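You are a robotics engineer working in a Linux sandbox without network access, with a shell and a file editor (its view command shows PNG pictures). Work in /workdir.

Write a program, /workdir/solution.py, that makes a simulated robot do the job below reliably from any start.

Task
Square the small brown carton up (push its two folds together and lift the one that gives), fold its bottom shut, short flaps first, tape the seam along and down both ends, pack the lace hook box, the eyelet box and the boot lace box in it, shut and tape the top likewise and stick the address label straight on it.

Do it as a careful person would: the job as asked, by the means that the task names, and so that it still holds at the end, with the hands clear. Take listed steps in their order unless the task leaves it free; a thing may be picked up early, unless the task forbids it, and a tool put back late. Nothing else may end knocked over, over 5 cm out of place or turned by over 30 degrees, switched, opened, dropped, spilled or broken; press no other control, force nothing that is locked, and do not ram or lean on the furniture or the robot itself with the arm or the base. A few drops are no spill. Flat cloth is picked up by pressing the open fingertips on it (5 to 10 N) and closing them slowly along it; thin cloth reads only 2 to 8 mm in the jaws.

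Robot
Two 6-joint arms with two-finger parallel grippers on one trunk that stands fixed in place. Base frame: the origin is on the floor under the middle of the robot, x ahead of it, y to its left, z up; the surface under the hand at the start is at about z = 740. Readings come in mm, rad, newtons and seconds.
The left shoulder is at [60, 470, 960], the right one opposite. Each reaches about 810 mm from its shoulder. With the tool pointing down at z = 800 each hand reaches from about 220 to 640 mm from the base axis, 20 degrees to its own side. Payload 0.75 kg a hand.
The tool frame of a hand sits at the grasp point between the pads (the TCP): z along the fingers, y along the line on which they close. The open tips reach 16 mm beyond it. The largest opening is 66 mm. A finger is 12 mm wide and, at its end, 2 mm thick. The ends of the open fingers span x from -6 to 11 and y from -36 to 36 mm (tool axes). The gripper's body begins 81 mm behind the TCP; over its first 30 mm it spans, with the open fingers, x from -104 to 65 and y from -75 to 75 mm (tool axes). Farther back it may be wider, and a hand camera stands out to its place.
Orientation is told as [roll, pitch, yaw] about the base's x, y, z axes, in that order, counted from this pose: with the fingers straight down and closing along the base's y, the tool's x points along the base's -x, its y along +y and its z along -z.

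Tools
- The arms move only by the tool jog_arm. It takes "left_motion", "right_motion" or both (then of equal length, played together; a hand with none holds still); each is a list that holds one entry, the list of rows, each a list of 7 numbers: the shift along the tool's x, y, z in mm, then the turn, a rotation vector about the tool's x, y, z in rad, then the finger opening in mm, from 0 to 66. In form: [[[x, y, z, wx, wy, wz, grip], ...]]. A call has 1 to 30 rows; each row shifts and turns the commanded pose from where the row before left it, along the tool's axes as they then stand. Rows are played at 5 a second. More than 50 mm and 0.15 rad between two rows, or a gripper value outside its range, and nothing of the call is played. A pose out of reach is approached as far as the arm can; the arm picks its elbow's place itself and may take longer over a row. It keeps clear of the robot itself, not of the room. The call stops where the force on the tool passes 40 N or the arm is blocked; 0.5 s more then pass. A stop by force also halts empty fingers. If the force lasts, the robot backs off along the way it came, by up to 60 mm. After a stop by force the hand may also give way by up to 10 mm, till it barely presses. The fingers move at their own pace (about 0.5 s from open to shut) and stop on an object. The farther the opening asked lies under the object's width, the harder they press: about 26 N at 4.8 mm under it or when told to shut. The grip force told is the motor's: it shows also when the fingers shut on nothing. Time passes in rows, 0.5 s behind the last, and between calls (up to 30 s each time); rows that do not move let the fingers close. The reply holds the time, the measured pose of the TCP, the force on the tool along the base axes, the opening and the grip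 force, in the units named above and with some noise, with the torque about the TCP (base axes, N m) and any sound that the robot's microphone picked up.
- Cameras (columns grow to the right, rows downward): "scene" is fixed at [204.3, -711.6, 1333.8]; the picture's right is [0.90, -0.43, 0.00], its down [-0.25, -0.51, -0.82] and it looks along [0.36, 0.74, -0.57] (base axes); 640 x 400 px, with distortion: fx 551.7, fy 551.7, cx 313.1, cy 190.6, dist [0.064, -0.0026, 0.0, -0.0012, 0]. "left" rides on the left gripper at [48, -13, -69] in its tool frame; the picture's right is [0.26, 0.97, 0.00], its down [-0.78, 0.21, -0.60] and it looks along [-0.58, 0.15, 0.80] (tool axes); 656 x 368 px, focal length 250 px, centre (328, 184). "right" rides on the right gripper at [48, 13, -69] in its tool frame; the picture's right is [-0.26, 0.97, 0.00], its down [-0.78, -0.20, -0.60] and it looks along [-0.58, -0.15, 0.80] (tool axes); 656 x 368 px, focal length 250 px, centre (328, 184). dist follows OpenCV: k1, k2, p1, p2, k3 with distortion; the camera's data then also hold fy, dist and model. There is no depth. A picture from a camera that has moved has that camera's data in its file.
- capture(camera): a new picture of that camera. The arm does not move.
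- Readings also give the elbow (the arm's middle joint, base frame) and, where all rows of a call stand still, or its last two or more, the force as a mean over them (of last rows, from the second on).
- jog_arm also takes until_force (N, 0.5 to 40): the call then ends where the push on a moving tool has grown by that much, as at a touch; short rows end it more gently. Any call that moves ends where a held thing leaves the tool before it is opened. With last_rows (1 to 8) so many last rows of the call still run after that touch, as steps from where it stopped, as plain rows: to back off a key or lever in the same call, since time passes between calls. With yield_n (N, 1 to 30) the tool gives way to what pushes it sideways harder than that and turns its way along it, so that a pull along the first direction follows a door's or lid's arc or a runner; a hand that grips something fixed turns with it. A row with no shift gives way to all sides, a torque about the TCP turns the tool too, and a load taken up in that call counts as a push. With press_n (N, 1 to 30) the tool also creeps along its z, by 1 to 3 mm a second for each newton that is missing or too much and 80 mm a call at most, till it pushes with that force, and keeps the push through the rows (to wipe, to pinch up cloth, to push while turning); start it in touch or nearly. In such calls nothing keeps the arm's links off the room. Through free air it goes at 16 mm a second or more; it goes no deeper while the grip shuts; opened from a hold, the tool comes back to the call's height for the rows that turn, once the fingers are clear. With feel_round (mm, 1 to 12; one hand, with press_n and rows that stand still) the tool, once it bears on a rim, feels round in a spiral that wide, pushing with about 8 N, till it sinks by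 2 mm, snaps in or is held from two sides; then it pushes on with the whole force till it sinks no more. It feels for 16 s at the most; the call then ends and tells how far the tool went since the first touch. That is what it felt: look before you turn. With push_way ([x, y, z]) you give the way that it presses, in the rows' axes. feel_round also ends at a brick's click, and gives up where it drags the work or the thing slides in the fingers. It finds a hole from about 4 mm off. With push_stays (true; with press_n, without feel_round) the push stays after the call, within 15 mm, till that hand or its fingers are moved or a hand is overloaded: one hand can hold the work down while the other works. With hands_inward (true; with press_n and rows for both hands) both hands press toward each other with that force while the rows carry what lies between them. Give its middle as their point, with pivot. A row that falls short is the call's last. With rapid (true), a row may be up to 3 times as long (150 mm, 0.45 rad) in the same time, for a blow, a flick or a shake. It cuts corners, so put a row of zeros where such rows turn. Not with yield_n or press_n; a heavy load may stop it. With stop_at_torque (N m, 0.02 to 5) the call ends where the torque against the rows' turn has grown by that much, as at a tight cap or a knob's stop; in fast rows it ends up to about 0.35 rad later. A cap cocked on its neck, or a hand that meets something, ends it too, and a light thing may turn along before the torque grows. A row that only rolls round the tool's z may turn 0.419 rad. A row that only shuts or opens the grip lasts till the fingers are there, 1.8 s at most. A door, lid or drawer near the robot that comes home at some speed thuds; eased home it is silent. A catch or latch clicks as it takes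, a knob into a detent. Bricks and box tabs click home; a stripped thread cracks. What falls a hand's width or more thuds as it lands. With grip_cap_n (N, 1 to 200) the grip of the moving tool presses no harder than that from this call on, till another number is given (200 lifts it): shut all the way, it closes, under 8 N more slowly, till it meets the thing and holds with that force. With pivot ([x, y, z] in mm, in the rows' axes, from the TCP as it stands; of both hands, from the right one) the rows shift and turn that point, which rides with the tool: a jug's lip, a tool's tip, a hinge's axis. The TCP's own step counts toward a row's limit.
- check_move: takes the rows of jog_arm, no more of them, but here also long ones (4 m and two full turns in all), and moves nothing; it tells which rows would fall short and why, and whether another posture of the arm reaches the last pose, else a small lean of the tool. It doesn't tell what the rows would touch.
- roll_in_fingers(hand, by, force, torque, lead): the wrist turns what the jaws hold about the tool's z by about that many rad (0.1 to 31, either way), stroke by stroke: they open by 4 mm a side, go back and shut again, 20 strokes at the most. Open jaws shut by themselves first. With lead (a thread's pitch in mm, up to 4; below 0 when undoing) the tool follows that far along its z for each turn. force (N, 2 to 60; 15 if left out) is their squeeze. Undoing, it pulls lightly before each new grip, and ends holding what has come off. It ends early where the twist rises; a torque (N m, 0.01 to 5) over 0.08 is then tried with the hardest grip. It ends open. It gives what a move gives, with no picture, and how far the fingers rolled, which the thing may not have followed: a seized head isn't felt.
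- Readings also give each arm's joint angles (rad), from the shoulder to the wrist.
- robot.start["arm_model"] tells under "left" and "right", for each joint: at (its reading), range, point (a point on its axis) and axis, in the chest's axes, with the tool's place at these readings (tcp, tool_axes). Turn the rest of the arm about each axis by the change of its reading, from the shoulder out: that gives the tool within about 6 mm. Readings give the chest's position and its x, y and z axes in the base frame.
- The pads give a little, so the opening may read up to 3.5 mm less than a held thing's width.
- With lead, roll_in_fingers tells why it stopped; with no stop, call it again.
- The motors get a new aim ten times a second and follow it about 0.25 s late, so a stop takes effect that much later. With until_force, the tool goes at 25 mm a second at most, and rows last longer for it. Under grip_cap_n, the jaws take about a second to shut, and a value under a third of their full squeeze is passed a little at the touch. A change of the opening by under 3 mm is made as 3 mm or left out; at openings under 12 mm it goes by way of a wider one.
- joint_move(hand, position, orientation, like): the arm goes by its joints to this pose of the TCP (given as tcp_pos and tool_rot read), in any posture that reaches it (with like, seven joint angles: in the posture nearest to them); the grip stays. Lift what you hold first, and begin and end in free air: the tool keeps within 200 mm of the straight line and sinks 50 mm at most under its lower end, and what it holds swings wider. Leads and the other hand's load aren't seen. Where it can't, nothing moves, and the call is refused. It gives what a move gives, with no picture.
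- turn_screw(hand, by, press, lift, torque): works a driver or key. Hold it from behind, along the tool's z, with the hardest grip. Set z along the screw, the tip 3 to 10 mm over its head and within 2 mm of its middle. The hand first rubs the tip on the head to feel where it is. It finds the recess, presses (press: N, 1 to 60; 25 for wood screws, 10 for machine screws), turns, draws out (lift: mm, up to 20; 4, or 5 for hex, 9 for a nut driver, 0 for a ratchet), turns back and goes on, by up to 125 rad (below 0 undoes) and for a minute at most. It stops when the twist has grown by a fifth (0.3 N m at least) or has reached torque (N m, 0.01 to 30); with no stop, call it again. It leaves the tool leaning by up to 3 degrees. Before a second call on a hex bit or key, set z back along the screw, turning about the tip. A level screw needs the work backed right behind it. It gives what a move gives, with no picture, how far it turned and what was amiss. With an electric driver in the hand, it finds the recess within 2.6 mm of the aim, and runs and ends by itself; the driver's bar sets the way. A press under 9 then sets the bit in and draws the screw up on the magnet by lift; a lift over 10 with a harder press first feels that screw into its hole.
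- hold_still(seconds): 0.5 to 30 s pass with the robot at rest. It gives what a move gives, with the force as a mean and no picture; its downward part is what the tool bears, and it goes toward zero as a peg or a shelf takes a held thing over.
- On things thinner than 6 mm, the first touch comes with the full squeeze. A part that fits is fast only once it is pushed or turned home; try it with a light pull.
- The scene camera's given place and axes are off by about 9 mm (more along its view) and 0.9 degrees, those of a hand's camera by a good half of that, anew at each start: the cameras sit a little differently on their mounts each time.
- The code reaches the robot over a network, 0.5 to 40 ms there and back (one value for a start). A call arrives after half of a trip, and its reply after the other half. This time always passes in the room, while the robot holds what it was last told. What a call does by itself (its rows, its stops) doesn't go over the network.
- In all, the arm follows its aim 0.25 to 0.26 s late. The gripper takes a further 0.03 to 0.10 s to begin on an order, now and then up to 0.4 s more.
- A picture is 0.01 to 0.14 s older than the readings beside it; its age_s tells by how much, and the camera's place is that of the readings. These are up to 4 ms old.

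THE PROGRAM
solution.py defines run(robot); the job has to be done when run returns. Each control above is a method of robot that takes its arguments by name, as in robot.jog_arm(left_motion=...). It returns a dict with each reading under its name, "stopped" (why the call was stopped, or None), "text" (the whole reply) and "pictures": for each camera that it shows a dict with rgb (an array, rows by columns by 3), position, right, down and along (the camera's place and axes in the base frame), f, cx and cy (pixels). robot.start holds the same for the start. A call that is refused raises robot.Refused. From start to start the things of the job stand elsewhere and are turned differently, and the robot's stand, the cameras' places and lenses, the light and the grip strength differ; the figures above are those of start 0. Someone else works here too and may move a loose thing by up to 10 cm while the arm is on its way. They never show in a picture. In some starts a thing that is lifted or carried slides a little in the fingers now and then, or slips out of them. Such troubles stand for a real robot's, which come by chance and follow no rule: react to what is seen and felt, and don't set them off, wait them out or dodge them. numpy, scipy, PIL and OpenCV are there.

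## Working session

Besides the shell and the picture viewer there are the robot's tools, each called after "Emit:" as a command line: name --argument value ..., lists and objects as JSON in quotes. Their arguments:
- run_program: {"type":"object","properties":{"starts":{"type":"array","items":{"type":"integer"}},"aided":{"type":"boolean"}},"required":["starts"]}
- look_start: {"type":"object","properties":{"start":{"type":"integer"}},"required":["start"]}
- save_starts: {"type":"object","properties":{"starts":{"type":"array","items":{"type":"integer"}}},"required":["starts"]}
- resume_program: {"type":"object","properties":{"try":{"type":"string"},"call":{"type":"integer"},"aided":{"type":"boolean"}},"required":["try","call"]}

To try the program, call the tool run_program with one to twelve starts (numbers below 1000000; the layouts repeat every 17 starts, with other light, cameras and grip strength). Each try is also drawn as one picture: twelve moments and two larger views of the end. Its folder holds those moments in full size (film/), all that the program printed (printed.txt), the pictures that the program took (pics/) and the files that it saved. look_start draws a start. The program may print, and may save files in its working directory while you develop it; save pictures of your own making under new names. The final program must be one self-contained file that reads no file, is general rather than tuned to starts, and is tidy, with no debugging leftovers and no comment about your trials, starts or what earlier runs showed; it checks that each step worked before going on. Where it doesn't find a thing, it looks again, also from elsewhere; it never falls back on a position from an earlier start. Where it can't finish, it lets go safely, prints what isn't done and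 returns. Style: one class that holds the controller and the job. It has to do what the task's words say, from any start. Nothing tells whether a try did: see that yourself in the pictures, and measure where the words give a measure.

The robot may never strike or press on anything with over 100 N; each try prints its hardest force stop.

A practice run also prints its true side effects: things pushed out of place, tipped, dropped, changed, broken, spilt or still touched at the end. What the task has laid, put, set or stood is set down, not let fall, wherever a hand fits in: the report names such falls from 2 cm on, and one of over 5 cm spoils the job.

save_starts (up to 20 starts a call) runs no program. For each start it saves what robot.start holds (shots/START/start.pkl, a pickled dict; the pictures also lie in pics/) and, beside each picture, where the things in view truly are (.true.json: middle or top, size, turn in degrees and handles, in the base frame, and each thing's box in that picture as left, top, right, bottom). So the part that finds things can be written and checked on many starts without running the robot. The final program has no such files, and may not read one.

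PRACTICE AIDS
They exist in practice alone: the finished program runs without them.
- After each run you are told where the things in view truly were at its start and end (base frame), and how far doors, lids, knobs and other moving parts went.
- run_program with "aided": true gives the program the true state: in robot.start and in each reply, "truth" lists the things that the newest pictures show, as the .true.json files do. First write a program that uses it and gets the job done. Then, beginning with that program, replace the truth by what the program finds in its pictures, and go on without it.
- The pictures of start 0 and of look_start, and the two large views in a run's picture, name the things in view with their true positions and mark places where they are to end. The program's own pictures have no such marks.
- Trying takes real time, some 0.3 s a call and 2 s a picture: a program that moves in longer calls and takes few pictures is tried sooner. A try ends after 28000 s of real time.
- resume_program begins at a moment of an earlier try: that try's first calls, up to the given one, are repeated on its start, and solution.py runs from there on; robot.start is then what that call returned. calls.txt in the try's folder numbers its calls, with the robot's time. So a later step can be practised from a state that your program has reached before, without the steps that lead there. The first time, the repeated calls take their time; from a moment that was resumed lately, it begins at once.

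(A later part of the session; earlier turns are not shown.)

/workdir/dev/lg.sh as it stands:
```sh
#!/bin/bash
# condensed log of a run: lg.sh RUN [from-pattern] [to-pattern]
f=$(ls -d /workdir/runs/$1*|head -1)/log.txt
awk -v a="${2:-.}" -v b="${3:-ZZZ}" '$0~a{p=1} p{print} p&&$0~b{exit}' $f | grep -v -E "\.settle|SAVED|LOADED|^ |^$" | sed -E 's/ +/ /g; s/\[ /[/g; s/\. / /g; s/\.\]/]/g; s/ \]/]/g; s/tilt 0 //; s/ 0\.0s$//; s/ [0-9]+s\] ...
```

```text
Trouble in tape1: the move was stopped (out of reach).
Trouble in tape1: the tape does not run along the seam and down both ends in one piece.
Trouble in turn: there is no free place for the carton.
Trouble in turn: there is no free place for the carton.
Trouble in turn: there is no free place for the carton.

start 175: the program ran to its end; ended at 1149 s after 545 calls; force stops 0; side effects: none; picture: runs/097_start175/film.png
truly, at the start (base frame, mm): small brown carton middle [405.0, -157.0, 742.0], turned -93.0 degrees; lace hook box middle [316.0, 203.0, 766.0], turned -86.0 degrees; small brown carton inside top [361.0, -155.0, 813.0], turned -93.0 degrees; eyelet box middle [321.0, 116.0, 765.0], turned -86.0 degrees; boot lace box middle [327.0, 33.0, 764.0], turned -86.0 degrees; address label middle [461.0, 171.0, 815.0], turned -101.0 degrees; small brown carton back wall middle [398.0, -297.0, 751.0], turned to 178.0 degrees (shut 90.0, open 0.0); small brown carton back top flap middle [484.0, -301.0, 751.0], turned to 0.0 degrees (shut 90.0, open 0.0); small brown carton right wall middle [396.0, -327.0, 744.0], turned to 2.0 degrees (shut 90.0, open 0.0); small brown carton back bottom flap middle [312.0, -292.0, 751.0], turned to 0.0 degrees (shut 90.0, open 0.0); small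 brown carton right top flap middle [479.0, -331.0, 744.0], turned to -0.0 degrees (shut 90.0, open 0.0); small brown carton right bottom flap middle [314.0, -322.0, 744.0], turned to -0.0 degrees (shut 90.0, open 0.0); small brown carton left wall middle [407.0, -127.0, 748.0], turned to 2.0 degrees (shut 90.0, open 0.0); small brown carton front top flap middle [492.0, -162.0, 742.0], turned to 0.0 degrees (shut 90.0, open 0.0); small brown carton left top flap middle [489.0, -131.0, 748.0], turned to 0.0 degrees (shut 90.0, open 0.0); small brown carton front bottom flap middle [319.0, -152.0, 742.0], turned to 0.0 degrees (shut 90.0, open 0.0)
truly, at the end (base frame, mm): small brown carton middle [310.0, -144.0, 792.0], turned 52.0 degrees; eyelet box middle [478.0, -70.0, 756.0], turned -92.0 degrees; boot lace box middle [327.0, 33.0, 764.0], turned -86.0 degrees; address label middle [461.0, 171.0, 815.0], turned -101.0 degrees; edge fence middle [493.0, 552.0, 769.0], turned -180.0 degrees; striker plate middle [493.0, 614.0, 765.0], turned -180.0 degrees; orange t-shirt middle [406.0, -898.0, 784.0], its own corners (two of the hem, then the upper outer ends) [[500.0, -889.0, 744.0], [396.0, -917.0, 742.0], [487.0, -769.0, 752.0], [475.0, -957.0, 741.0]], the middle of its top edge [296.0, -865.0, 744.0], 12% lying open; plate board middle [493.0, 618.0, 750.0], turned -90.0 degrees; red tape gun middle [488.0, -556.0, 769.0], turned -15.0 degrees
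truly, parts that move: small brown carton back wall turns from 90 (shut) to 0 (open) degrees: 178 at the start, 45 to 178 on the way, 92.5 at the end; small brown carton back top flap turns from 90 (shut) to 0 (open) degrees: 0 at the start, -1.9 to 4.8 on the way, 1 at the end; small brown carton right wall turns from 90 (shut) to 0 (open) degrees: 2 at the start, 2 to 135 on the way, 87.5 at the end; small brown carton back bottom flap turns from 90 (shut) to 0 (open) degrees: 0 at the start, -18.2 to 90.6 on the way, 90 at the end; small brown carton right top flap turns from 90 (shut) to 0 (open) degrees: -0 at the start, -0 to -0 on the way, 0 at the end; small brown carton right bottom flap turns from 90 (shut) to 0 (open) degrees: -0 at the start, -0 to 150.3 on the way, 90 at the end; small brown carton left wall turns from 90 (shut) to 0 (open) degrees: 2 at the start, 2 to 135 on the way, 87.5 at the end; small brown carton front top flap turns from 90 (shut) to 0 (open) degrees: 0 at the start, -2.8 to 1.5 on the way, 1.1 at the end
Trouble in pack1: the fingers missed the eyelet box.
Trouble in pack1: there is no room for the right hand.
Trouble in pack1: there is no place to pass the eyelet box on.
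Trouble in pack1: there is no place to pass the eyelet box on.

start 177: the program ran to its end; ended at 1681 s after 796 calls; force stops 3, the hardest at 53 N; side effects: findings is still touched; picture: runs/097_start177/film.png
truly, at the start (base frame, mm): small brown carton middle [440.0, -61.0, 742.0], turned -93.0 degrees; lace hook box middle [322.0, 318.0, 766.0], turned -87.0 degrees; small brown carton inside top [395.0, -58.0, 813.0], turned -93.0 degrees; eyelet box middle [327.0, 231.0, 765.0], turned -87.0 degrees; boot lace box middle [331.0, 147.0, 764.0], turned -87.0 degrees; address label middle [522.0, 281.0, 815.0], turned -90.0 degrees; small brown carton left bottom flap middle [359.0, -26.0, 748.0], turned to 0.0 degrees (shut 90.0, open 0.0); small brown carton front bottom flap middle [353.0, -56.0, 742.0], turned to 0.0 degrees (shut 90.0, open 0.0); small brown carton left wall middle [441.0, -31.0, 748.0], turned to 2.0 degrees (shut 90.0, open 0.0); label feeder middle [548.0, 282.0, 777.0], turned -90.0 degrees; small brown carton back bottom flap middle [346.0, -196.0, 751.0], turned to 0.0 degrees (shut 90.0, open 0.0); small brown carton back wall middle [432.0, -200.0, 751.0], turned to 178.0 degrees (shut 90.0, open 0.0); small brown carton left top flap middle [524.0, -35.0, 748.0], turned to 0.0 degrees (shut 90.0, open 0.0); small brown carton right bottom flap middle [348.0, -226.0, 744.0], turned to -0.0 degrees (shut 90.0, open 0.0); small brown carton front top flap middle [526.0, -65.0, 742.0], turned to 0.0 degrees (shut 90.0, open 0.0); small brown carton right wall middle [430.0, -231.0, 744.0], turned to 2.0 degrees (shut 90.0, open 0.0)
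truly, at the end (base frame, mm): small brown carton middle [245.0, -213.0, 792.0], turned 45.0 degrees; lace hook box middle [268.0, -270.0, 764.0], turned 43.0 degrees; eyelet box middle [306.0, -214.0, 763.0], turned 41.0 degrees; boot lace box middle [287.0, -239.0, 837.0], turned 49.0 degrees; address label middle [522.0, 281.0, 815.0], turned -90.0 degrees; small brown carton left top flap middle [223.0, -338.0, 875.0], turned to 0.1 degrees (shut 90.0, open 0.0); small brown carton left wall middle [223.0, -338.0, 792.0], turned to 92.6 degrees (shut 90.0, open 0.0); small brown carton back top flap middle [333.0, -309.0, 876.0], turned to 22.3 degrees (shut 90.0, open 0.0); small brown carton back wall middle [343.0, -318.0, 793.0], turned to 87.4 degrees (shut 90.0, open 0.0); label feeder middle [548.0, 282.0, 777.0], turned -90.0 degrees; edge fence middle [543.0, 652.0, 769.0], turned -180.0 degrees; small brown carton left bottom flap middle [249.0, -314.0, 746.0], turned to 89.7 degrees (shut 90.0, open 0.0); small brown carton front top flap middle [245.0, -212.0, 879.0], turned to -0.7 degrees (shut 90.0, open 0.0); orange t-shirt middle [456.0, -798.0, 784.0], its own corners (two of the hem, then the upper outer ends) [[550.0, -789.0, 744.0], [446.0, -817.0, 742.0], [537.0, -669.0, 752.0], [525.0, -857.0, 741.0]], the middle of its top edge [346.0, -765.0, 744.0], 12% lying open; goods board middle [327.0, 233.0, 744.0], turned -87.0 degrees
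truly, parts that move: small brown carton left bottom flap turns from 90 (shut) to 0 (open) degrees: 0 at the start, 0 to 152.5 on the way, 89.7 at the end; small brown carton front bottom flap turns from 90 (shut) to 0 (open) degrees: 0 at the start, 0 to 90.8 on the way, 89.9 at the end; small brown carton left wall turns from 90 (shut) to 0 (open) degrees: 2 at the start, 2 to 135 on the way, 92.6 at the end; small brown carton back bottom flap turns from 90 (shut) to 0 (open) degrees: 0 at the start, -7.3 to 90.7 on the way, 89.9 at the end; small brown carton back wall turns from 90 (shut) to 0 (open) degrees: 178 at the start, 45 to 178 on the way, 87.4 at the end; small brown carton left top flap turns from 90 (shut) to 0 (open) degrees: 0 at the start, 0 to 0.1 on the way, 0.1 at the end; small brown carton right bottom flap turns from 90 (shut) to 0 (open) degrees: -0 at the start, -0 to 157.1 on the way, 89.7 at the end; small brown carton front top flap turns from 90 (shut) to 0 (open) degrees: 0 at the start, -5.4 to 3.6 on the way, -0.7 at the end
Trouble in crease2: the fingers missed the short flap.
Trouble in crease2: the move was stopped (stopped in row 2 (right hand): the force on the tool passed its limit at 53 N (the readings are from after the stop); the commanded pose is now the measured one).
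Trouble in crease2: the move was stopped (stopped in row 5 (right hand): the force on the tool passed its limit at 40 N (the readings are from after the stop); the commanded pose is now the measured one).
Trouble in crease2: the move was stopped (stopped in row 2 (right hand): the force on the tool passed its limit at 52 N (the readings are from after the stop); the commanded pose is now the measured one).

start 180: the program ran to its end; ended at 1701 s after 805 calls; force stops 5, the hardest at 41 N; side effects: none; picture: runs/097_start180/film.png
truly, at the start (base frame, mm): small brown carton middle [380.0, -165.0, 742.0], turned -114.0 degrees; lace hook box middle [329.0, 197.0, 766.0], turned -91.0 degrees; small brown carton inside top [340.0, -146.0, 813.0], turned -114.0 degrees; eyelet box middle [328.0, 110.0, 765.0], turned -91.0 degrees; boot lace box middle [327.0, 26.0, 764.0], turned -91.0 degrees; address label middle [464.0, 196.0, 815.0], turned -79.0 degrees; small brown carton left bottom flap middle [317.0, -104.0, 748.0], turned to 0.0 degrees (shut 90.0, open 0.0); small brown carton front bottom flap middle [301.0, -130.0, 742.0], turned to 0.0 degrees (shut 90.0, open 0.0); small brown carton left wall middle [393.0, -137.0, 748.0], turned to 2.0 degrees (shut 90.0, open 0.0); goods board middle [328.0, 112.0, 744.0], turned -91.0 degrees; label feeder middle [490.0, 201.0, 777.0], turned -79.0 degrees; small brown carton back bottom flap middle [245.0, -257.0, 751.0], turned to 0.0 degrees (shut 90.0, open 0.0); small brown carton left top flap middle [468.0, -170.0, 748.0], turned to 0.0 degrees (shut 90.0, open 0.0); small brown carton back wall middle [324.0, -292.0, 751.0], turned to 178.0 degrees (shut 90.0, open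 0.0); small brown carton front top flap middle [459.0, -200.0, 742.0], turned to 0.0 degrees (shut 90.0, open 0.0); small brown carton back top flap middle [403.0, -327.0, 751.0], turned to 0.0 degrees (shut 90.0, open 0.0)
truly, at the end (base frame, mm): small brown carton middle [302.0, -144.0, 792.0], turned 52.0 degrees; boot lace box middle [347.0, -202.0, 794.0], turned 49.0 degrees; address label middle [464.0, 196.0, 815.0], turned -79.0 degrees; small brown carton back top flap middle [417.0, -229.0, 879.0], turned to 1.2 degrees (shut 90.0, open 0.0); small brown carton left top flap middle [317.0, -241.0, 853.0], turned to 66.8 degrees (shut 90.0, open 0.0); edge fence middle [493.0, 602.0, 769.0], turned -180.0 degrees; red tape gun middle [519.0, -505.0, 769.0], turned -23.0 degrees; small brown carton left wall middle [297.0, -267.0, 793.0], turned to 88.6 degrees (shut 90.0, open 0.0); small brown carton back wall middle [417.0, -230.0, 793.0], turned to 91.4 degrees (shut 90.0, open 0.0); small brown carton front top flap middle [302.0, -145.0, 879.0], turned to 1.3 degrees (shut 90.0, open 0.0); striker plate middle [493.0, 664.0, 765.0], turned -180.0 degrees; plate board middle [493.0, 668.0, 750.0], turned -90.0 degrees; small brown carton right top flap middle [401.0, -135.0, 837.0], turned to 93.0 degrees (shut 90.0, open 0.0); label feeder middle [490.0, 201.0, 777.0], turned -79.0 degrees
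truly, parts that move: small brown carton left bottom flap turns from 90 (shut) to 0 (open) degrees: 0 at the start, 0 to 154.9 on the way, 89.9 at the end; small brown carton front bottom flap turns from 90 (shut) to 0 (open) degrees: 0 at the start, 0 to 90.7 on the way, 89.9 at the end; small brown carton left wall turns from 90 (shut) to 0 (open) degrees: 2 at the start, 2 to 135 on the way, 88.6 at the end; small brown carton back bottom flap turns from 90 (shut) to 0 (open) degrees: 0 at the start, -17.3 to 90.6 on the way, 90 at the end; small brown carton left top flap turns from 90 (shut) to 0 (open) degrees: 0 at the start, 0 to 111.9 on the way, 66.8 at the end; small brown carton back wall turns from 90 (shut) to 0 (open) degrees: 178 at the start, 45 to 178 on the way, 91.4 at the end; small brown carton front top flap turns from 90 (shut) to 0 (open) degrees: 0 at the start, -0.4 to 4 on the way, 1.3 at the end; small brown carton back top flap turns from 90 (shut) to 0 (open) degrees: 0 at the start, -1.8 to 9.1 on the way, 1.2 at the end
Trouble in crease2: the fingers missed the short flap.
Trouble in crease2: the move was stopped (stopped in row 1 (right hand): the force on the tool passed its limit at 41 N (the readings are from after the stop); the commanded pose is now the measured one).
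Trouble in tape2: the move was stopped (stopped in row 9 (left hand): the force on the tool passed its limit at 40 N (the readings are from after the stop); the commanded pose is now the measured one).
Trouble in tape2: the move was stopped (stopped in row 9 (left hand): the force on the tool passed its limit at 40 N (the readings are from after the stop); the commanded pose is now the measured one).
Trouble in tape2: the move was stopped (stopped in row 9 (left hand): the force on the tool passed its limit at 40 N (the readings are from after the stop); the commanded pose is now the measured one).
Trouble in tape2: the move was stopped (stopped in row 9 (left hand): the force on the tool passed its limit at 40 N (the readings are from after the stop); the commanded pose is now the measured one).

start 181: the program ran to its end; ended at 2156 s after 1061 calls; force stops 0; side effects: none; picture: runs/097_start181/film.png
truly, at the start (base frame, mm): small brown carton middle [418.0, -100.0, 742.0], turned -90.0 degrees; lace hook box middle [369.0, 117.0, 766.0], turned 87.0 degrees; small brown carton inside top [373.0, -100.0, 813.0], turned -90.0 degrees; eyelet box middle [374.0, 204.0, 765.0], turned 86.0 degrees; boot lace box middle [379.0, 288.0, 764.0], turned 86.0 degrees; address label middle [522.0, 220.0, 815.0], turned -90.0 degrees; small brown carton left wall middle [418.0, -70.0, 748.0], turned to 2.0 degrees (shut 90.0, open 0.0); small brown carton back wall middle [418.0, -240.0, 751.0], turned to 178.0 degrees (shut 90.0, open 0.0); small brown carton front bottom flap middle [332.0, -100.0, 742.0], turned to 0.0 degrees (shut 90.0, open 0.0); small brown carton left bottom flap middle [336.0, -70.0, 748.0], turned to 0.0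 degrees (shut 90.0, open 0.0); small brown carton back bottom flap middle [332.0, -240.0, 751.0], turned to 0.0 degrees (shut 90.0, open 0.0); small brown carton right wall middle [418.0, -270.0, 744.0], turned to 2.0 degrees (shut 90.0, open 0.0); small brown carton front top flap middle [504.0, -100.0, 742.0], turned to 0.0 degrees (shut 90.0, open 0.0); small brown carton left top flap middle [500.0, -70.0, 748.0], turned to 0.0 degrees (shut 90.0, open 0.0); small brown carton back top flap middle [504.0, -240.0, 751.0], turned to 0.0 degrees (shut 90.0, open 0.0); goods board middle [374.0, 202.0, 744.0], turned 87.0 degrees
truly, at the end (base frame, mm): small brown carton middle [315.0, -134.0, 792.0], turned 54.0 degrees; address label middle [522.0, 220.0, 815.0], turned -90.0 degrees; orange t-shirt middle [456.0, -798.0, 784.0], its own corners (two of the hem, then the upper outer ends) [[550.0, -789.0, 744.0], [446.0, -817.0, 742.0], [537.0, -669.0, 752.0], [525.0, -857.0, 741.0]], the middle of its top edge [346.0, -765.0, 744.0], 12% lying open; edge fence middle [543.0, 652.0, 769.0], turned -180.0 degrees
truly, parts that move: small brown carton left wall turns from 90 (shut) to 0 (open) degrees: 2 at the start, 2 to 135 on the way, 87.8 at the end; small brown carton back wall turns from 90 (shut) to 0 (open) degrees: 178 at the start, 45 to 178 on the way, 92.2 at the end; small brown carton front bottom flap turns from 90 (shut) to 0 (open) degrees: 0 at the start, 0 to 90.6 on the way, 90 at the end; small brown carton left bottom flap turns from 90 (shut) to 0 (open) degrees: 0 at the start, 0 to 152 on the way, 89.7 at the end; small brown carton back bottom flap turns from 90 (shut) to 0 (open) degrees: 0 at the start, -17.2 to 90.7 on the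 way, 90 at the end; small brown carton right wall turns from 90 (shut) to 0 (open) degrees: 2 at the start, 2 to 135 on the way, 87.8 at the end; small brown carton front top flap turns from 90 (shut) to 0 (open) degrees: 0 at the start, -3 to 90.4 on the way, 90.4 at the end; small brown carton left top flap turns from 90 (shut) to 0 (open) degrees: 0 at the start, 0 to 150.6 on the way, 91.2 at the end
Trouble in tape1: the move was stopped (stopped in row 7 (right hand): the held thing left the tool; the commanded pose is now the measured one).
Trouble in tape1: the move was stopped (out of reach).
Trouble in pack1: the move was stopped (stopped in row 5 (left hand): the held thing left the tool; the commanded pose is now the measured one).
Trouble in pack1: the move was stopped (stopped in row 5 (left hand): the held thing left the tool; the commanded pose is now the measured one).
Trouble in tape2: the move was stopped (out of reach).
Trouble in tape2: 'tape gun'.
Trouble in tape2: the tape gun was not found.
Trouble in tape2: the tape gun was not found.

start 182: the program ran to its end; ended at 1950 s after 985 calls; force stops 1, the hardest at 40 N; side effects: none; picture: runs/097_start182/film.png
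truly, at the start (base frame, mm): small brown carton middle [468.0, -200.0, 742.0], turned -90.0 degrees; lace hook box middle [393.0, 220.0, 766.0], turned -90.0 degrees; small brown carton inside top [423.0, -200.0, 813.0], turned -90.0 degrees; eyelet box middle [393.0, 133.0, 765.0], turned -90.0 degrees; boot lace box middle [393.0, 49.0, 764.0], turned -90.0 degrees; address label middle [572.0, 120.0, 815.0], turned -90.0 degrees; goods board middle [393.0, 135.0, 744.0], turned -90.0 degrees; small brown carton back wall middle [468.0, -340.0, 751.0], turned to 178.0 degrees (shut 90.0, open 0.0); small brown carton back bottom flap middle [382.0, -340.0, 751.0], turned to 0.0 degrees (shut 90.0, open 0.0); label feeder middle [598.0, 120.0, 777.0], turned -90.0 degrees; small brown carton back top flap middle [554.0, -340.0, 751.0], turned to 0.0 degrees (shut 90.0, open 0.0); small brown carton left wall middle [468.0, -170.0, 748.0], turned to 2.0 degrees (shut 90.0, open 0.0); small brown carton front bottom flap middle [382.0, -200.0, 742.0], turned to 0.0 degrees (shut 90.0, open 0.0); small brown carton left bottom flap middle [386.0, -170.0, 748.0], turned to 0.0 degrees (shut 90.0, open 0.0); small brown carton front top flap middle [554.0, -200.0, 742.0], turned to 0.0 degrees (shut 90.0, open 0.0); small brown carton left top flap middle [550.0, -170.0, 748.0], turned to 0.0 degrees (shut 90.0, open 0.0)
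truly, at the end (base frame, mm): small brown carton middle [311.0, -132.0, 792.0], turned 51.0 degrees; address label middle [364.0, -176.0, 845.0], turned 143.0 degrees; small brown carton left top flap middle [325.0, -226.0, 839.0], turned to 90.0 degrees (shut 90.0, open 0.0); small brown carton back top flap middle [398.0, -196.0, 843.0], turned to 90.2 degrees (shut 90.0, open 0.0); red tape gun middle [514.0, -545.0, 769.0], turned -10.0 degrees; small brown carton front top flap middle [338.0, -155.0, 843.0], turned to 90.4 degrees (shut 90.0, open 0.0); edge fence middle [593.0, 552.0, 769.0], turned -180.0 degrees; striker plate middle [593.0, 614.0, 765.0], turned -180.0 degrees; small brown carton right top flap middle [411.0, -125.0, 839.0], turned to 90.4 degrees (shut 90.0, open 0.0)
truly, parts that move: small brown carton back wall turns from 90 (shut) to 0 (open) degrees: 178 at the start, 45 to 178 on the way, 92.4 at the end; small brown carton back bottom flap turns from 90 (shut) to 0 (open) degrees: 0 at the start, -13.1 to 90.4 on the way, 90 at the end; small brown carton back top flap turns from 90 (shut) to 0 (open) degrees: 0 at the start, -2 to 90.4 on the way, 90.2 at the end; small brown carton left wall turns from 90 (shut) to 0 (open) degrees: 2 at the start, 2 to 135 on the way, 87.6 at the end; small brown carton front bottom flap turns from 90 (shut) to 0 (open) degrees: 0 at the start, 0 to 90.4 on the way, 90 at the end; small brown carton left bottom flap turns from 90 (shut) to 0 (open) degrees: 0 at the start, 0 to 146.6 on the way, 89.7 at the end; small brown carton front top flap turns from 90 (shut) to 0 (open) degrees: 0 at the start, -2.4 to 90.4 on the way, 90.4 at the end; small brown carton left top flap turns from 90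 (shut) to 0 (open) degrees: 0 at the start, -0.5 to 142.8 on the way, 90 at the end
Trouble in turn: there is no free place for the carton.
Trouble in tape2: the long flaps are not held shut.
Trouble in tape2: the move was stopped (stopped in row 3 (left hand): the force on the tool passed its limit at 40 N (the readings are from after the stop) (hand on the other arm); the commanded pose is now the measured one).
Trouble in tape2: the long flaps are not held shut.

start 183: the program ran to its end; ended at 1649 s after 854 calls; force stops 0; side effects: none; picture: runs/097_start183/film.png
truly, at the start (base frame, mm): small brown carton middle [395.0, -118.0, 742.0], turned -76.0 degrees; lace hook box middle [342.0, 251.0, 766.0], turned -89.0 degrees; small brown carton inside top [352.0, -129.0, 813.0], turned -76.0 degrees; eyelet box middle [344.0, 164.0, 765.0], turned -89.0 degrees; boot lace box middle [345.0, 80.0, 764.0], turned -89.0 degrees; address label middle [472.0, 234.0, 815.0], turned -94.0 degrees; label feeder middle [498.0, 232.0, 777.0], turned -94.0 degrees; goods board middle [344.0, 166.0, 744.0], turned -89.0 degrees; small brown carton left bottom flap middle [307.0, -109.0, 748.0], turned to 0.0 degrees (shut 90.0, open 0.0); small brown carton front bottom flap middle [311.0, -139.0, 742.0], turned to 0.0 degrees (shut 90.0, open 0.0); small brown carton left wall middle [387.0, -89.0, 748.0], turned to 2.0 degrees (shut 90.0, open 0.0); small brown carton back bottom flap middle [345.0, -275.0, 751.0], turned to 0.0 degrees (shut 90.0, open 0.0); small brown carton back wall middle [429.0, -254.0, 751.0], turned to 178.0 degrees (shut 90.0, open 0.0); small brown carton left top flap middle [467.0, -69.0, 748.0],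 turned to 0.0 degrees (shut 90.0, open 0.0); small brown carton front top flap middle [479.0, -97.0, 742.0], turned to 0.0 degrees (shut 90.0, open 0.0); small brown carton back top flap middle [513.0, -233.0, 751.0], turned to 0.0 degrees (shut 90.0, open 0.0)
truly, at the end (base frame, mm): small brown carton middle [308.0, -152.0, 792.0], turned 51.0 degrees; address label middle [357.0, -188.0, 845.0], turned 141.0 degrees; small brown carton left top flap middle [323.0, -245.0, 837.0], turned to 93.5 degrees (shut 90.0, open 0.0); red tape gun middle [467.0, -484.0, 769.0], turned 0.0 degrees; small brown carton back top flap middle [396.0, -214.0, 843.0], turned to 90.3 degrees (shut 90.0, open 0.0); small brown carton front top flap middle [335.0, -174.0, 843.0], turned to 90.3 degrees (shut 90.0, open 0.0); small brown carton right top flap middle [408.0, -144.0, 838.0], turned to 91.6 degrees (shut 90.0, open 0.0); label feeder middle [498.0, 232.0, 777.0], turned -94.0 degrees
truly, parts that move: small brown carton left bottom flap turns from 90 (shut) to 0 (open) degrees: 0 at the start, 0 to 149.4 on the way, 89.7 at the end; small brown carton front bottom flap turns from 90 (shut) to 0 (open) degrees: 0 at the start, 0 to 90.4 on the way, 90 at the end; small brown carton left wall turns from 90 (shut) to 0 (open) degrees: 2 at the start, 2 to 135 on the way, 87.2 at the end; small brown carton back bottom flap turns from 90 (shut) to 0 (open) degrees: 0 at the start, -19.2 to 90.4 on the way, 90 at the end; small brown carton back wall turns from 90 (shut) to 0 (open) degrees: 178 at the start, 45 to 178 on the way, 92.8 at the end; small brown carton left top flap turns from 90 (shut) to 0 (open) degrees: 0 at the start, 0 to 154.5 on the way, 93.5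 at the end; small brown carton front top flap turns from 90 (shut) to 0 (open) degrees: 0 at the start, -1.2 to 90.4 on the way, 90.3 at the end; small brown carton back top flap turns from 90 (shut) to 0 (open) degrees: 0 at the start, -1.9 to 90.4 on the way, 90.3 at the end
Trouble in pack0: the fingers missed the lace hook box.
Trouble in pack0: there is no room for the right hand.

start 184: the program ran to its end; ended at 1645 s after 742 calls; force stops 4, the hardest at 40 N; side effects: none; picture: runs/097_start184/film.png
truly, at the start (base frame, mm): small brown carton middle [426.0, -173.0, 742.0], turned -108.0 degrees; lace hook box middle [329.0, 21.0, 766.0], turned 91.0 degrees; small brown carton inside top [383.0, -159.0, 813.0], turned -108.0 degrees; eyelet box middle [328.0, 108.0, 765.0], turned 91.0 degrees; boot lace box middle [327.0, 192.0, 764.0], turned 91.0 degrees; address label middle [522.0, 158.0, 815.0], turned -82.0 degrees; goods board middle [328.0, 106.0, 744.0], turned 91.0 degrees; small brown carton left bottom flap middle [357.0, -119.0, 748.0], turned to 0.0 degrees (shut 90.0, open 0.0); small brown carton left wall middle [435.0, -144.0, 748.0], turned to 2.0 degrees (shut 90.0, open 0.0); small brown carton front bottom flap middle [344.0, -147.0, 742.0], turned to 0.0 degrees (shut 90.0, open 0.0); small brown carton back bottom flap middle [301.0, -280.0, 751.0], turned to 0.0 degrees (shut 90.0, open 0.0); small brown carton back wall middle [383.0, -306.0, 751.0], turned to 178.0 degrees (shut 90.0, open 0.0); small brown carton left top flap middle [513.0, -170.0, 748.0], turned to 0.0 degrees (shut 90.0, open 0.0); small brown carton front top flap middle [508.0, -200.0, 742.0], turned to 0.0 degrees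 (shut 90.0, open 0.0); small brown carton right bottom flap middle [295.0, -310.0, 744.0], turned to -0.0 degrees (shut 90.0, open 0.0); small brown carton right wall middle [373.0, -335.0, 744.0], turned to 2.0 degrees (shut 90.0, open 0.0)
truly, at the end (base frame, mm): small brown carton middle [314.0, -160.0, 792.0], turned 54.0 degrees; boot lace box middle [356.0, -220.0, 795.0], turned -125.0 degrees; address label middle [522.0, 158.0, 815.0], turned -82.0 degrees; edge fence middle [543.0, 602.0, 769.0], turned -180.0 degrees; red tape gun middle [450.0, -515.0, 769.0], turned -1.0 degrees; small brown carton left top flap middle [332.0, -255.0, 853.0], turned to 67.0 degrees (shut 90.0, open 0.0); small brown carton left wall middle [314.0, -282.0, 792.0], turned to 87.4 degrees (shut 90.0, open 0.0); striker plate middle [543.0, 664.0, 765.0], turned -180.0 degrees; plate board middle [543.0, 668.0, 750.0], turned -90.0 degrees
truly, parts that move: small brown carton left bottom flap turns from 90 (shut) to 0 (open) degrees: 0 at the start, 0 to 148.2 on the way, 89.7 at the end; small brown carton left wall turns from 90 (shut) to 0 (open) degrees: 2 at the start, 2 to 135 on the way, 87.4 at the end; small brown carton front bottom flap turns from 90 (shut) to 0 (open) degrees: 0 at the start, 0 to 90.4 on the way, 89.9 at the end; small brown carton back bottom flap turns from 90 (shut) to 0 (open) degrees: 0 at the start, -6.7 to 90.5 on the way, 89.9 at the end; small brown carton back wall turns from 90 (shut) to 0 (open) degrees: 178 at the start, 45 to 178 on the way, 92.6 at the end; small brown carton left top flap turns from 90 (shut) to 0 (open) degrees: 0 at the start, 0 to 111.9 on the way, 67 at the end; small brown carton front top flap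 turns from 90 (shut) to 0 (open) degrees: 0 at the start, -1.9 to 1.3 on the way, 1 at the end; small brown carton right bottom flap turns from 90 (shut) to 0 (open) degrees: -0 at the start, -0 to 154.5 on the way, 89.7 at the end
Trouble in crease2: the fingers missed the short flap.
Trouble in tape2: the move was stopped (stopped in row 9 (left hand): the force on the tool passed its limit at 40 N (the readings are from after the stop); the commanded pose is now the measured one).
Trouble in tape2: the move was stopped (stopped in row 9 (left hand): the force on the tool passed its limit at 40 N (the readings are from after the stop); the commanded pose is now the measured one).
Trouble in tape2: the move was stopped (stopped in row 9 (left hand): the force on the tool passed its limit at 40 N (the readings are from after the stop); the commanded pose is now the measured one).
Trouble in tape2: the move was stopped (stopped in row 9 (left hand): the force on the tool passed its limit at 40 N (the readings are from after the stop); the commanded pose is now the measured one).

start 185: the program ran to its end; ended at 1430 s after 732 calls; force stops 0; side effects: none; picture: runs/097_start185/film.png
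truly, at the start (base frame, mm): small brown carton middle [452.0, -219.0, 742.0], turned -62.0 degrees; lace hook box middle [380.0, 314.0, 766.0], turned -87.0 degrees; small brown carton inside top [413.0, -239.0, 813.0], turned -62.0 degrees; eyelet box middle [385.0, 227.0, 765.0], turned -87.0 degrees; boot lace box middle [389.0, 144.0, 764.0], turned -87.0 degrees; address label middle [533.0, 72.0, 815.0], turned -79.0 degrees; goods board middle [385.0, 229.0, 744.0], turned -87.0 degrees; label feeder middle [558.0, 77.0, 777.0], turned -79.0 degrees; small brown carton left bottom flap middle [365.0, -230.0, 748.0], turned to 0.0 degrees (shut 90.0, open 0.0); small brown carton left wall middle [438.0, -192.0, 748.0], turned to 2.0 degrees (shut 90.0, open 0.0); small brown carton front bottom flap middle [376.0, -259.0, 742.0], turned to 0.0 degrees (shut 90.0, open 0.0); small brown carton left top flap middle [511.0, -154.0, 748.0], turned to 0.0 degrees (shut 90.0, open 0.0); small brown carton front top flap middle [529.0, -179.0, 742.0], turned to 0.0 degrees (shut 90.0, open 0.0); small brown carton back bottom flap middle [440.0, -383.0, 751.0], turned to 0.0 degrees (shut 90.0, open 0.0); small brown carton back wall middle [517.0, -343.0, 751.0], turned to 178.0 degrees (shut 90.0, open 0.0); small brown carton right bottom flap middle [458.0, -408.0, 744.0], turned to -0.0 degrees (shut 90.0, open 0.0)
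truly, at the end (base frame, mm): small brown carton middle [299.0, -144.0, 792.0], turned 52.0 degrees; address label middle [367.0, -186.0, 845.0], turned -40.0 degrees; small brown carton left top flap middle [315.0, -237.0, 836.0], turned to 94.9 degrees (shut 90.0, open 0.0); small brown carton back top flap middle [387.0, -206.0, 843.0], turned to 90.4 degrees (shut 90.0, open 0.0); small brown carton left wall middle [294.0, -266.0, 792.0], turned to 87.4 degrees (shut 90.0, open 0.0); red tape gun middle [491.0, -561.0, 769.0], turned -23.0 degrees; edge fence middle [543.0, 552.0, 769.0], turned -180.0 degrees; small brown carton back wall middle [415.0, -228.0, 792.0], turned to 92.6 degrees (shut 90.0, open 0.0); small brown carton front top flap middle [327.0, -166.0, 843.0], turned to 90.4 degrees (shut 90.0, open 0.0); striker plate middle [543.0, 614.0, 765.0], turned -180.0 degrees; plate board middle [543.0, 618.0, 750.0], turned -90.0 degrees; small brown carton right top flap middle [399.0, -135.0, 839.0], turned to 90.8 degrees (shut 90.0, open 0.0); goods board middle [385.0, 229.0, 744.0], turned -87.0 degrees
truly, parts that move: small brown carton left bottom flap turns from 90 (shut) to 0 (open) degrees: 0 at the start, 0 to 150.4 on the way, 89.7 at the end; small brown carton left wall turns from 90 (shut) to 0 (open) degrees: 2 at the start, 2 to 135 on the way, 87.4 at the end; small brown carton front bottom flap turns from 90 (shut) to 0 (open) degrees: 0 at the start, 0 to 90.4 on the way, 90 at the end; small brown carton left top flap turns from 90 (shut) to 0 (open) degrees: 0 at the start, 0 to 156.7 on the way, 94.9 at the end; small brown carton front top flap turns from 90 (shut) to 0 (open) degrees: 0 at the start, -2 to 90.5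 on the way, 90.4 at the end; small brown carton back bottom flap turns from 90 (shut) to 0 (open) degrees: 0 at the start, -19.6 to 90.4 on the way, 90 at the end; small brown carton back wall turns from 90 (shut) to 0 (open) degrees: 178 at the start, 45 to 178 on the way, 92.6 at the end; small brown carton right bottom flap turns from 90 (shut) to 0 (open) degrees: -0 at the start, -0 to 150.3 on the way, 89.7 at the end

start 186: the program ran to its end; ended at 1046 s after 528 calls; force stops 0; side effects: none; picture: runs/097_start186/film.png
truly, at the start (base frame, mm): small brown carton middle [407.0, -247.0, 742.0], turned -100.0 degrees; lace hook box middle [366.0, 99.0, 766.0], turned -77.0 degrees; small brown carton inside top [363.0, -239.0, 813.0], turned -100.0 degrees; eyelet box middle [385.0, 14.0, 765.0], turned -77.0 degrees; boot lace box middle [404.0, -68.0, 764.0], turned -77.0 degrees; address label middle [534.0, 87.0, 815.0], turned -91.0 degrees; goods board middle [385.0, 16.0, 744.0], turned -77.0 degrees; small brown carton back wall middle [382.0, -384.0, 751.0], turned to 178.0 degrees (shut 90.0, open 0.0); small brown carton back bottom flap middle [297.0, -369.0, 751.0], turned to 0.0 degrees (shut 90.0, open 0.0); small brown carton right wall middle [376.0, -414.0, 744.0], turned to 2.0 degrees (shut 90.0, open 0.0); small brown carton back top flap middle [467.0, -400.0, 751.0], turned to 0.0 degrees (shut 90.0, open 0.0); small brown carton right bottom flap middle [295.0, -399.0, 744.0], turned to -0.0 degrees (shut 90.0, open 0.0); label feeder middle [560.0, 87.0, 777.0], turned -91.0 degrees; small brown carton right top flap middle [457.0, -429.0, 744.0], turned to -0.0 degrees (shut 90.0, open 0.0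); small brown carton left wall middle [412.0, -217.0, 748.0], turned to 2.0 degrees (shut 90.0, open 0.0); small brown carton front bottom flap middle [322.0, -231.0, 742.0], turned to 0.0 degrees (shut 90.0, open 0.0)
truly, at the end (base frame, mm): small brown carton middle [343.0, -155.0, 792.0], turned 42.0 degrees; lace hook box middle [356.0, 138.0, 766.0], turned -77.0 degrees; eyelet box middle [376.0, 53.0, 765.0], turned -77.0 degrees; address label middle [534.0, 87.0, 815.0], turned -91.0 degrees; small brown carton left top flap middle [317.0, -275.0, 875.0], turned to 0.0 degrees (shut 90.0, open 0.0); small brown carton back top flap middle [443.0, -258.0, 879.0], turned to 0.5 degrees (shut 90.0, open 0.0); red tape gun middle [467.0, -586.0, 769.0], turned -12.0 degrees; small brown carton left wall middle [317.0, -275.0, 792.0], turned to 87.8 degrees (shut 90.0, open 0.0); small brown carton back wall middle [443.0, -258.0, 792.0], turned to 92.2 degrees (shut 90.0, open 0.0); small brown carton front top flap middle [343.0, -155.0, 879.0], turned to 0.9 degrees (shut 90.0, open 0.0); striker plate middle [543.0, 564.0, 765.0], turned -180.0 degrees; plate board middle [543.0, 568.0, 750.0], turned -90.0 degrees; small brown carton right top flap middle [468.0, -138.0, 875.0], turned to -0.0 degrees (shut 90.0, open 0.0); small brown carton back bottom flap middle [419.0, -232.0, 742.0], turned to 90.0 degrees (shut 90.0, open 0.0)
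truly, parts that move: small brown carton back wall turns from 90 (shut) to 0 (open) degrees: 178 at the start, 45 to 178 on the way, 92.2 at the end; small brown carton back bottom flap turns from 90 (shut) to 0 (open) degrees: 0 at the start, -19.2 to 90.5 on the way, 90 at the end; small brown carton right wall turns from 90 (shut) to 0 (open) degrees: 2 at the start, 2 to 135 on the way, 87.8 at the end; small brown carton back top flap turns from 90 (shut) to 0 (open) degrees: 0 at the start, -1.9 to 6.1 on the way, 0.5 at the end; small brown carton right bottom flap turns from 90 (shut) to 0 (open) degrees: -0 at the start, -0 to 150.6 on the way, 90 at the end; small brown carton right top flap turns from 90 (shut) to 0 (open) degrees: -0 at the start, -0 to -0 on the way, -0 at the end; small brown carton left wall turns from 90 (shut) to 0 (open) degrees: 2 at the start, 2 to 135 on the way, 87.8 at the end; small brown carton front bottom flap turns from 90 (shut) to 0 (open) degrees: 0 at the start, 0 to 90.5 on the way, 90.3 at the end
Trouble in pack0: there is no place to pass the lace hook box on.
Trouble in pack0: there is no place to pass the lace hook box on.
Trouble in pack0: there is no place to pass the lace hook box on.
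Trouble in pack0: there is no place to pass the lace hook box on.
```

```bash
cd /workdir
for n in 180 184 177 170; do echo == $n; W=400 dev/lg.sh 097_start$n "===== pack2" "TROUBLE crease2" | grep -E "measure (boot|carton)|\.pack:|\.wait|choose right (1|-1)|TROUBLE" | sed -E 's/from \[[^]]*\]//; s/\{leftB: 90, frontB: 90, backB: 90, rightB: 90/{/; s/tilt 90 W [0-9.]*//; s/ F\[[^]]*\]//; s/measure //' | cut -c1-150 | tail -14; done
```

```text
== 180
[491] carton [81, 82]  to [363.1 -181.1 52.9 91.5 1.9 2.8 1.3 2.1] sup 0.96 sh 0.86 TRUE [357.6 -183.7 792] 52.0  {}
[493] boot lace box [83]  to [327.1 29.9 0.7 749] sup 1.00 sh 0.92 TRUE [327.0, 28.0, 764.0] -90.0 tilt 0
[501] choose right 1 room 76 [40 14 89 14 80 -106]
[506] .pack:1865 R tip[345.2 -165.7 889.5] m[0.6 1.5 4.2] w42.7 g24.5 
[507] .pack:1866 R tip[346.1 -165.6 829.4] m[1.5 1.5 4.2] w42.7 g24.7 
[509] .pack:1868 R tip[344.9 -166.4 803.7] m[0.3 0.7 0.9] w42.7 g24.9 
[511] .pack:1873 R tip[345.9 -167.1 825] m[1.3 0 -0.3] 
[512] .pack:1873 R tip[344.6 -167.5 884.8] m[0 -0.4 -0.5] 
[513] .pack:1873 R tip[344.6 -168 955] m[0 -0.9 -0.2] 
[515] boot lace box [84]  to [358.6 -179.6 145.7 783] sup 0.76 sh 0.87 TRUE [357.0, -180.0, 796.0] 52.0 tilt 5
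[516] choose right 1 room 68 [44 23 85 16 45 -109]
[529] .wait 66.0 18.2 0.1 TRUE [342.6 -203.7 808] 52.0  {, rightT: 40}
[532] TROUBLE crease2 the fingers missed the short flap @crease_short_flaps>crease_short_flap
== 184
[468] carton [78, 79]  to [361.8 -182 54.3 92.5 2.3 2.6 1.4 13.5] sup 0.88 sh 0.87 TRUE [362.9 -184.5 792] 54.0  {}
[470] boot lace box [80]  to [319.9 193.4 1.6 749] sup 1.00 sh 0.89 TRUE [327.0, 192.0, 764.0] 91.0 tilt 0
[491] boot lace box [81]  to [302 17.4 -1.2 749] sup 0.99 sh 0.91 TRUE [306.0, 15.0, 764.0] 89.0 tilt 0
[498] choose right 1 room 76 [40 14 89 14 80 -107]
[502] .pack:1865 R tip[343.3 -166.8 888.2] m[0.4 1.7 2.9] w42.8 g21.0 
[503] .pack:1866 R tip[343.8 -165.9 827.2] m[0.8 2.6 1.9] w42.8 g21.0 
[505] .pack:1868 R tip[342.9 -168 803.2] m[-0.1 0.5 0.4] w42.8 g20.8 
[507] .pack:1873 R tip[342.8 -168.4 825.1] m[-0.1 0.1 -0.2] 
[508] .pack:1873 R tip[344.3 -168.9 885.6] m[1.3 -0.4 0.3] 
[509] .pack:1873 R tip[344.1 -168.8 954.9] m[1.1 -0.3 -0.4] 
[511] boot lace box [82]  to [358.8 -179 149.1 783] sup 0.73 sh 0.88 TRUE [363.0, -179.0, 795.0] -124.0 tilt 3
[512] choose right 1 room 68 [44 22 85 17 45 -111]
[525] .wait 65.9 19.1 0.0 TRUE [347.9 -205.5 806] 54.0  {, rightT: 39}
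[528] TROUBLE crease2 the fingers missed the short flap @crease_short_flaps>crease_short_flap
== 177
[595] carton [97, 98]  to [367.5 -178 52.4 91.7 0.7 2 1.3 12.8] sup 0.95 sh 0.87 TRUE [361.8 -180.5 792] 52.0  {}
[597] boot lace box [99]  to [331.9 150.9 3.8 749] sup 1.00 sh 0.87 TRUE [331.0, 147.0, 764.0] -87.0 tilt 0
[622] boot lace box [100]  to [302.7 -0.2 -0.8 740] sup 1.00 sh 0.95 TRUE [297.0, -4.0, 755.0] -91.0 tilt 0
[630] choose right 1 room 76 [40 15 88 14 80 -105]
[634] .pack:1865 R tip[350.3 -163 888.9] m[1.1 0.9 3.6] w42.6 g27.5 TRUE [359.8 -179.5 792] 52.0 tilt 88 W 88.3 {, frontT: -4}
[635] .pack:1866 R tip[355.6 -163.9 837.5] m[6.5 -0 12.2] w42.6 g27.3 TRUE [350.8 -172.5 792] 52.0  {, frontT: -4, backT: 7}
[639] .pack:1868 R tip[342.8 -157.9 801.9] m[-6.3 6 -0.9] w42.8 g26.9 TRUE [349.8 -171.5 792] 52.0  {, frontT: -4, backT: 44}
[641] .pack:1873 R tip[345.2 -167 814.1] m[-4 -3.1 -11.2] TRUE [350 -174.5 792] 51.0  {, backT: 32}
[642] .pack:1873 R tip[345.1 -165.8 871.6] m[-4 -1.9 -13.7] TRUE [350 -174.5 792] 51.0  {, backT: 22}
[643] .pack:1873 R tip[345.4 -164.8 943.2] m[-3.8 -0.9 -12.1] 
[645] boot lace box [101]  to [323.7 -148.5 47.4 783] sup 0.64 sh 0.74 TRUE [336.0, -157.0, 838.0] 47.0 tilt 90
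[646] choose right 1 room 68 [44 24 83 16 46 -109]
[658] .wait 65.6 19.6 0.0 TRUE [297.9 -233.4 792] 47.0  {, backT: 22}
[661] TROUBLE crease2 the fingers missed the short flap @crease_short_flaps>crease_short_flap
== 170
[857] boot lace box [123]  to [282 -17.3 -0.8 740] sup 1.00 sh 0.95 TRUE [304.0, -18.0, 755.0] 90.0 tilt 0
[859] boot lace box [124]  to [301.7 -15.9 -0.7 740] sup 1.00 sh 0.95 TRUE [304.0, -18.0, 755.0] 90.0 tilt 0
[861] boot lace box [125]  to [302 -15.8 -0.7 740] sup 1.00 sh 0.95 TRUE [304.0, -18.0, 755.0] 90.0 tilt 0
[871] choose right 1 room 78 [38 14 89 14 79 -102]
[874] .pack:1865 R tip[355.4 -172.4 887.5] m[-0.5 1.1 2.2] w42.4 g32.7 TRUE [376.5 -189.4 792] 48.0  {backB: 90, frontB: 90, rightB: 90, leftB: 90, ba
[875] .pack:1866 R tip[354.7 -170.1 828.8] m[-1.2 3.3 3.5] w42.7 g33.1 TRUE [376.5 -189.4 792] 48.0  {backB: 90, frontB: 90, rightB: 90, leftB: 90, ba
[877] .pack:1868 R tip[358.1 -173.8 810.4] m[2.1 -0.3 7.6] w42.4 g32.7 TRUE [377.5 -190.4 792] 48.0  {backB: 90, frontB: 90, rightB: 90, leftB: 90, ba
[879] .pack:1873 R tip[358.2 -176.6 822.2] m[2.3 -3.1 -3] TRUE [377.5 -190.4 792] 48.0  {backB: 90, frontB: 90, rightB: 90, leftB: 90, backT: 79}
[880] .pack:1873 R tip[358.5 -176.7 881] m[2.6 -3.2 -4.3] TRUE [377.5 -190.4 792] 48.0  {backB: 90, frontB: 90, rightB: 90, leftB: 90, backT: 63}
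[881] .pack:1873 R tip[358.9 -177.2 950.5] m[3 -3.7 -4.8] 
[883] boot lace box [126]  to [373.7 -178.4 217.4 783] sup 0.30 sh 0.77 TRUE [361.0, -167.0, 837.0] -132.0 tilt 62
[884] choose right 1 room 68 [42 23 84 14 44 -105]
[894] .wait 65.9 18.9 0.1 TRUE [322.8 -250.4 792] 46.0  {backB: 90, frontB: 90, rightB: 90, leftB: 90, backT: 62}
[897] TROUBLE crease2 the fingers missed the short flap @crease_short_flaps>crease_short_flap
```

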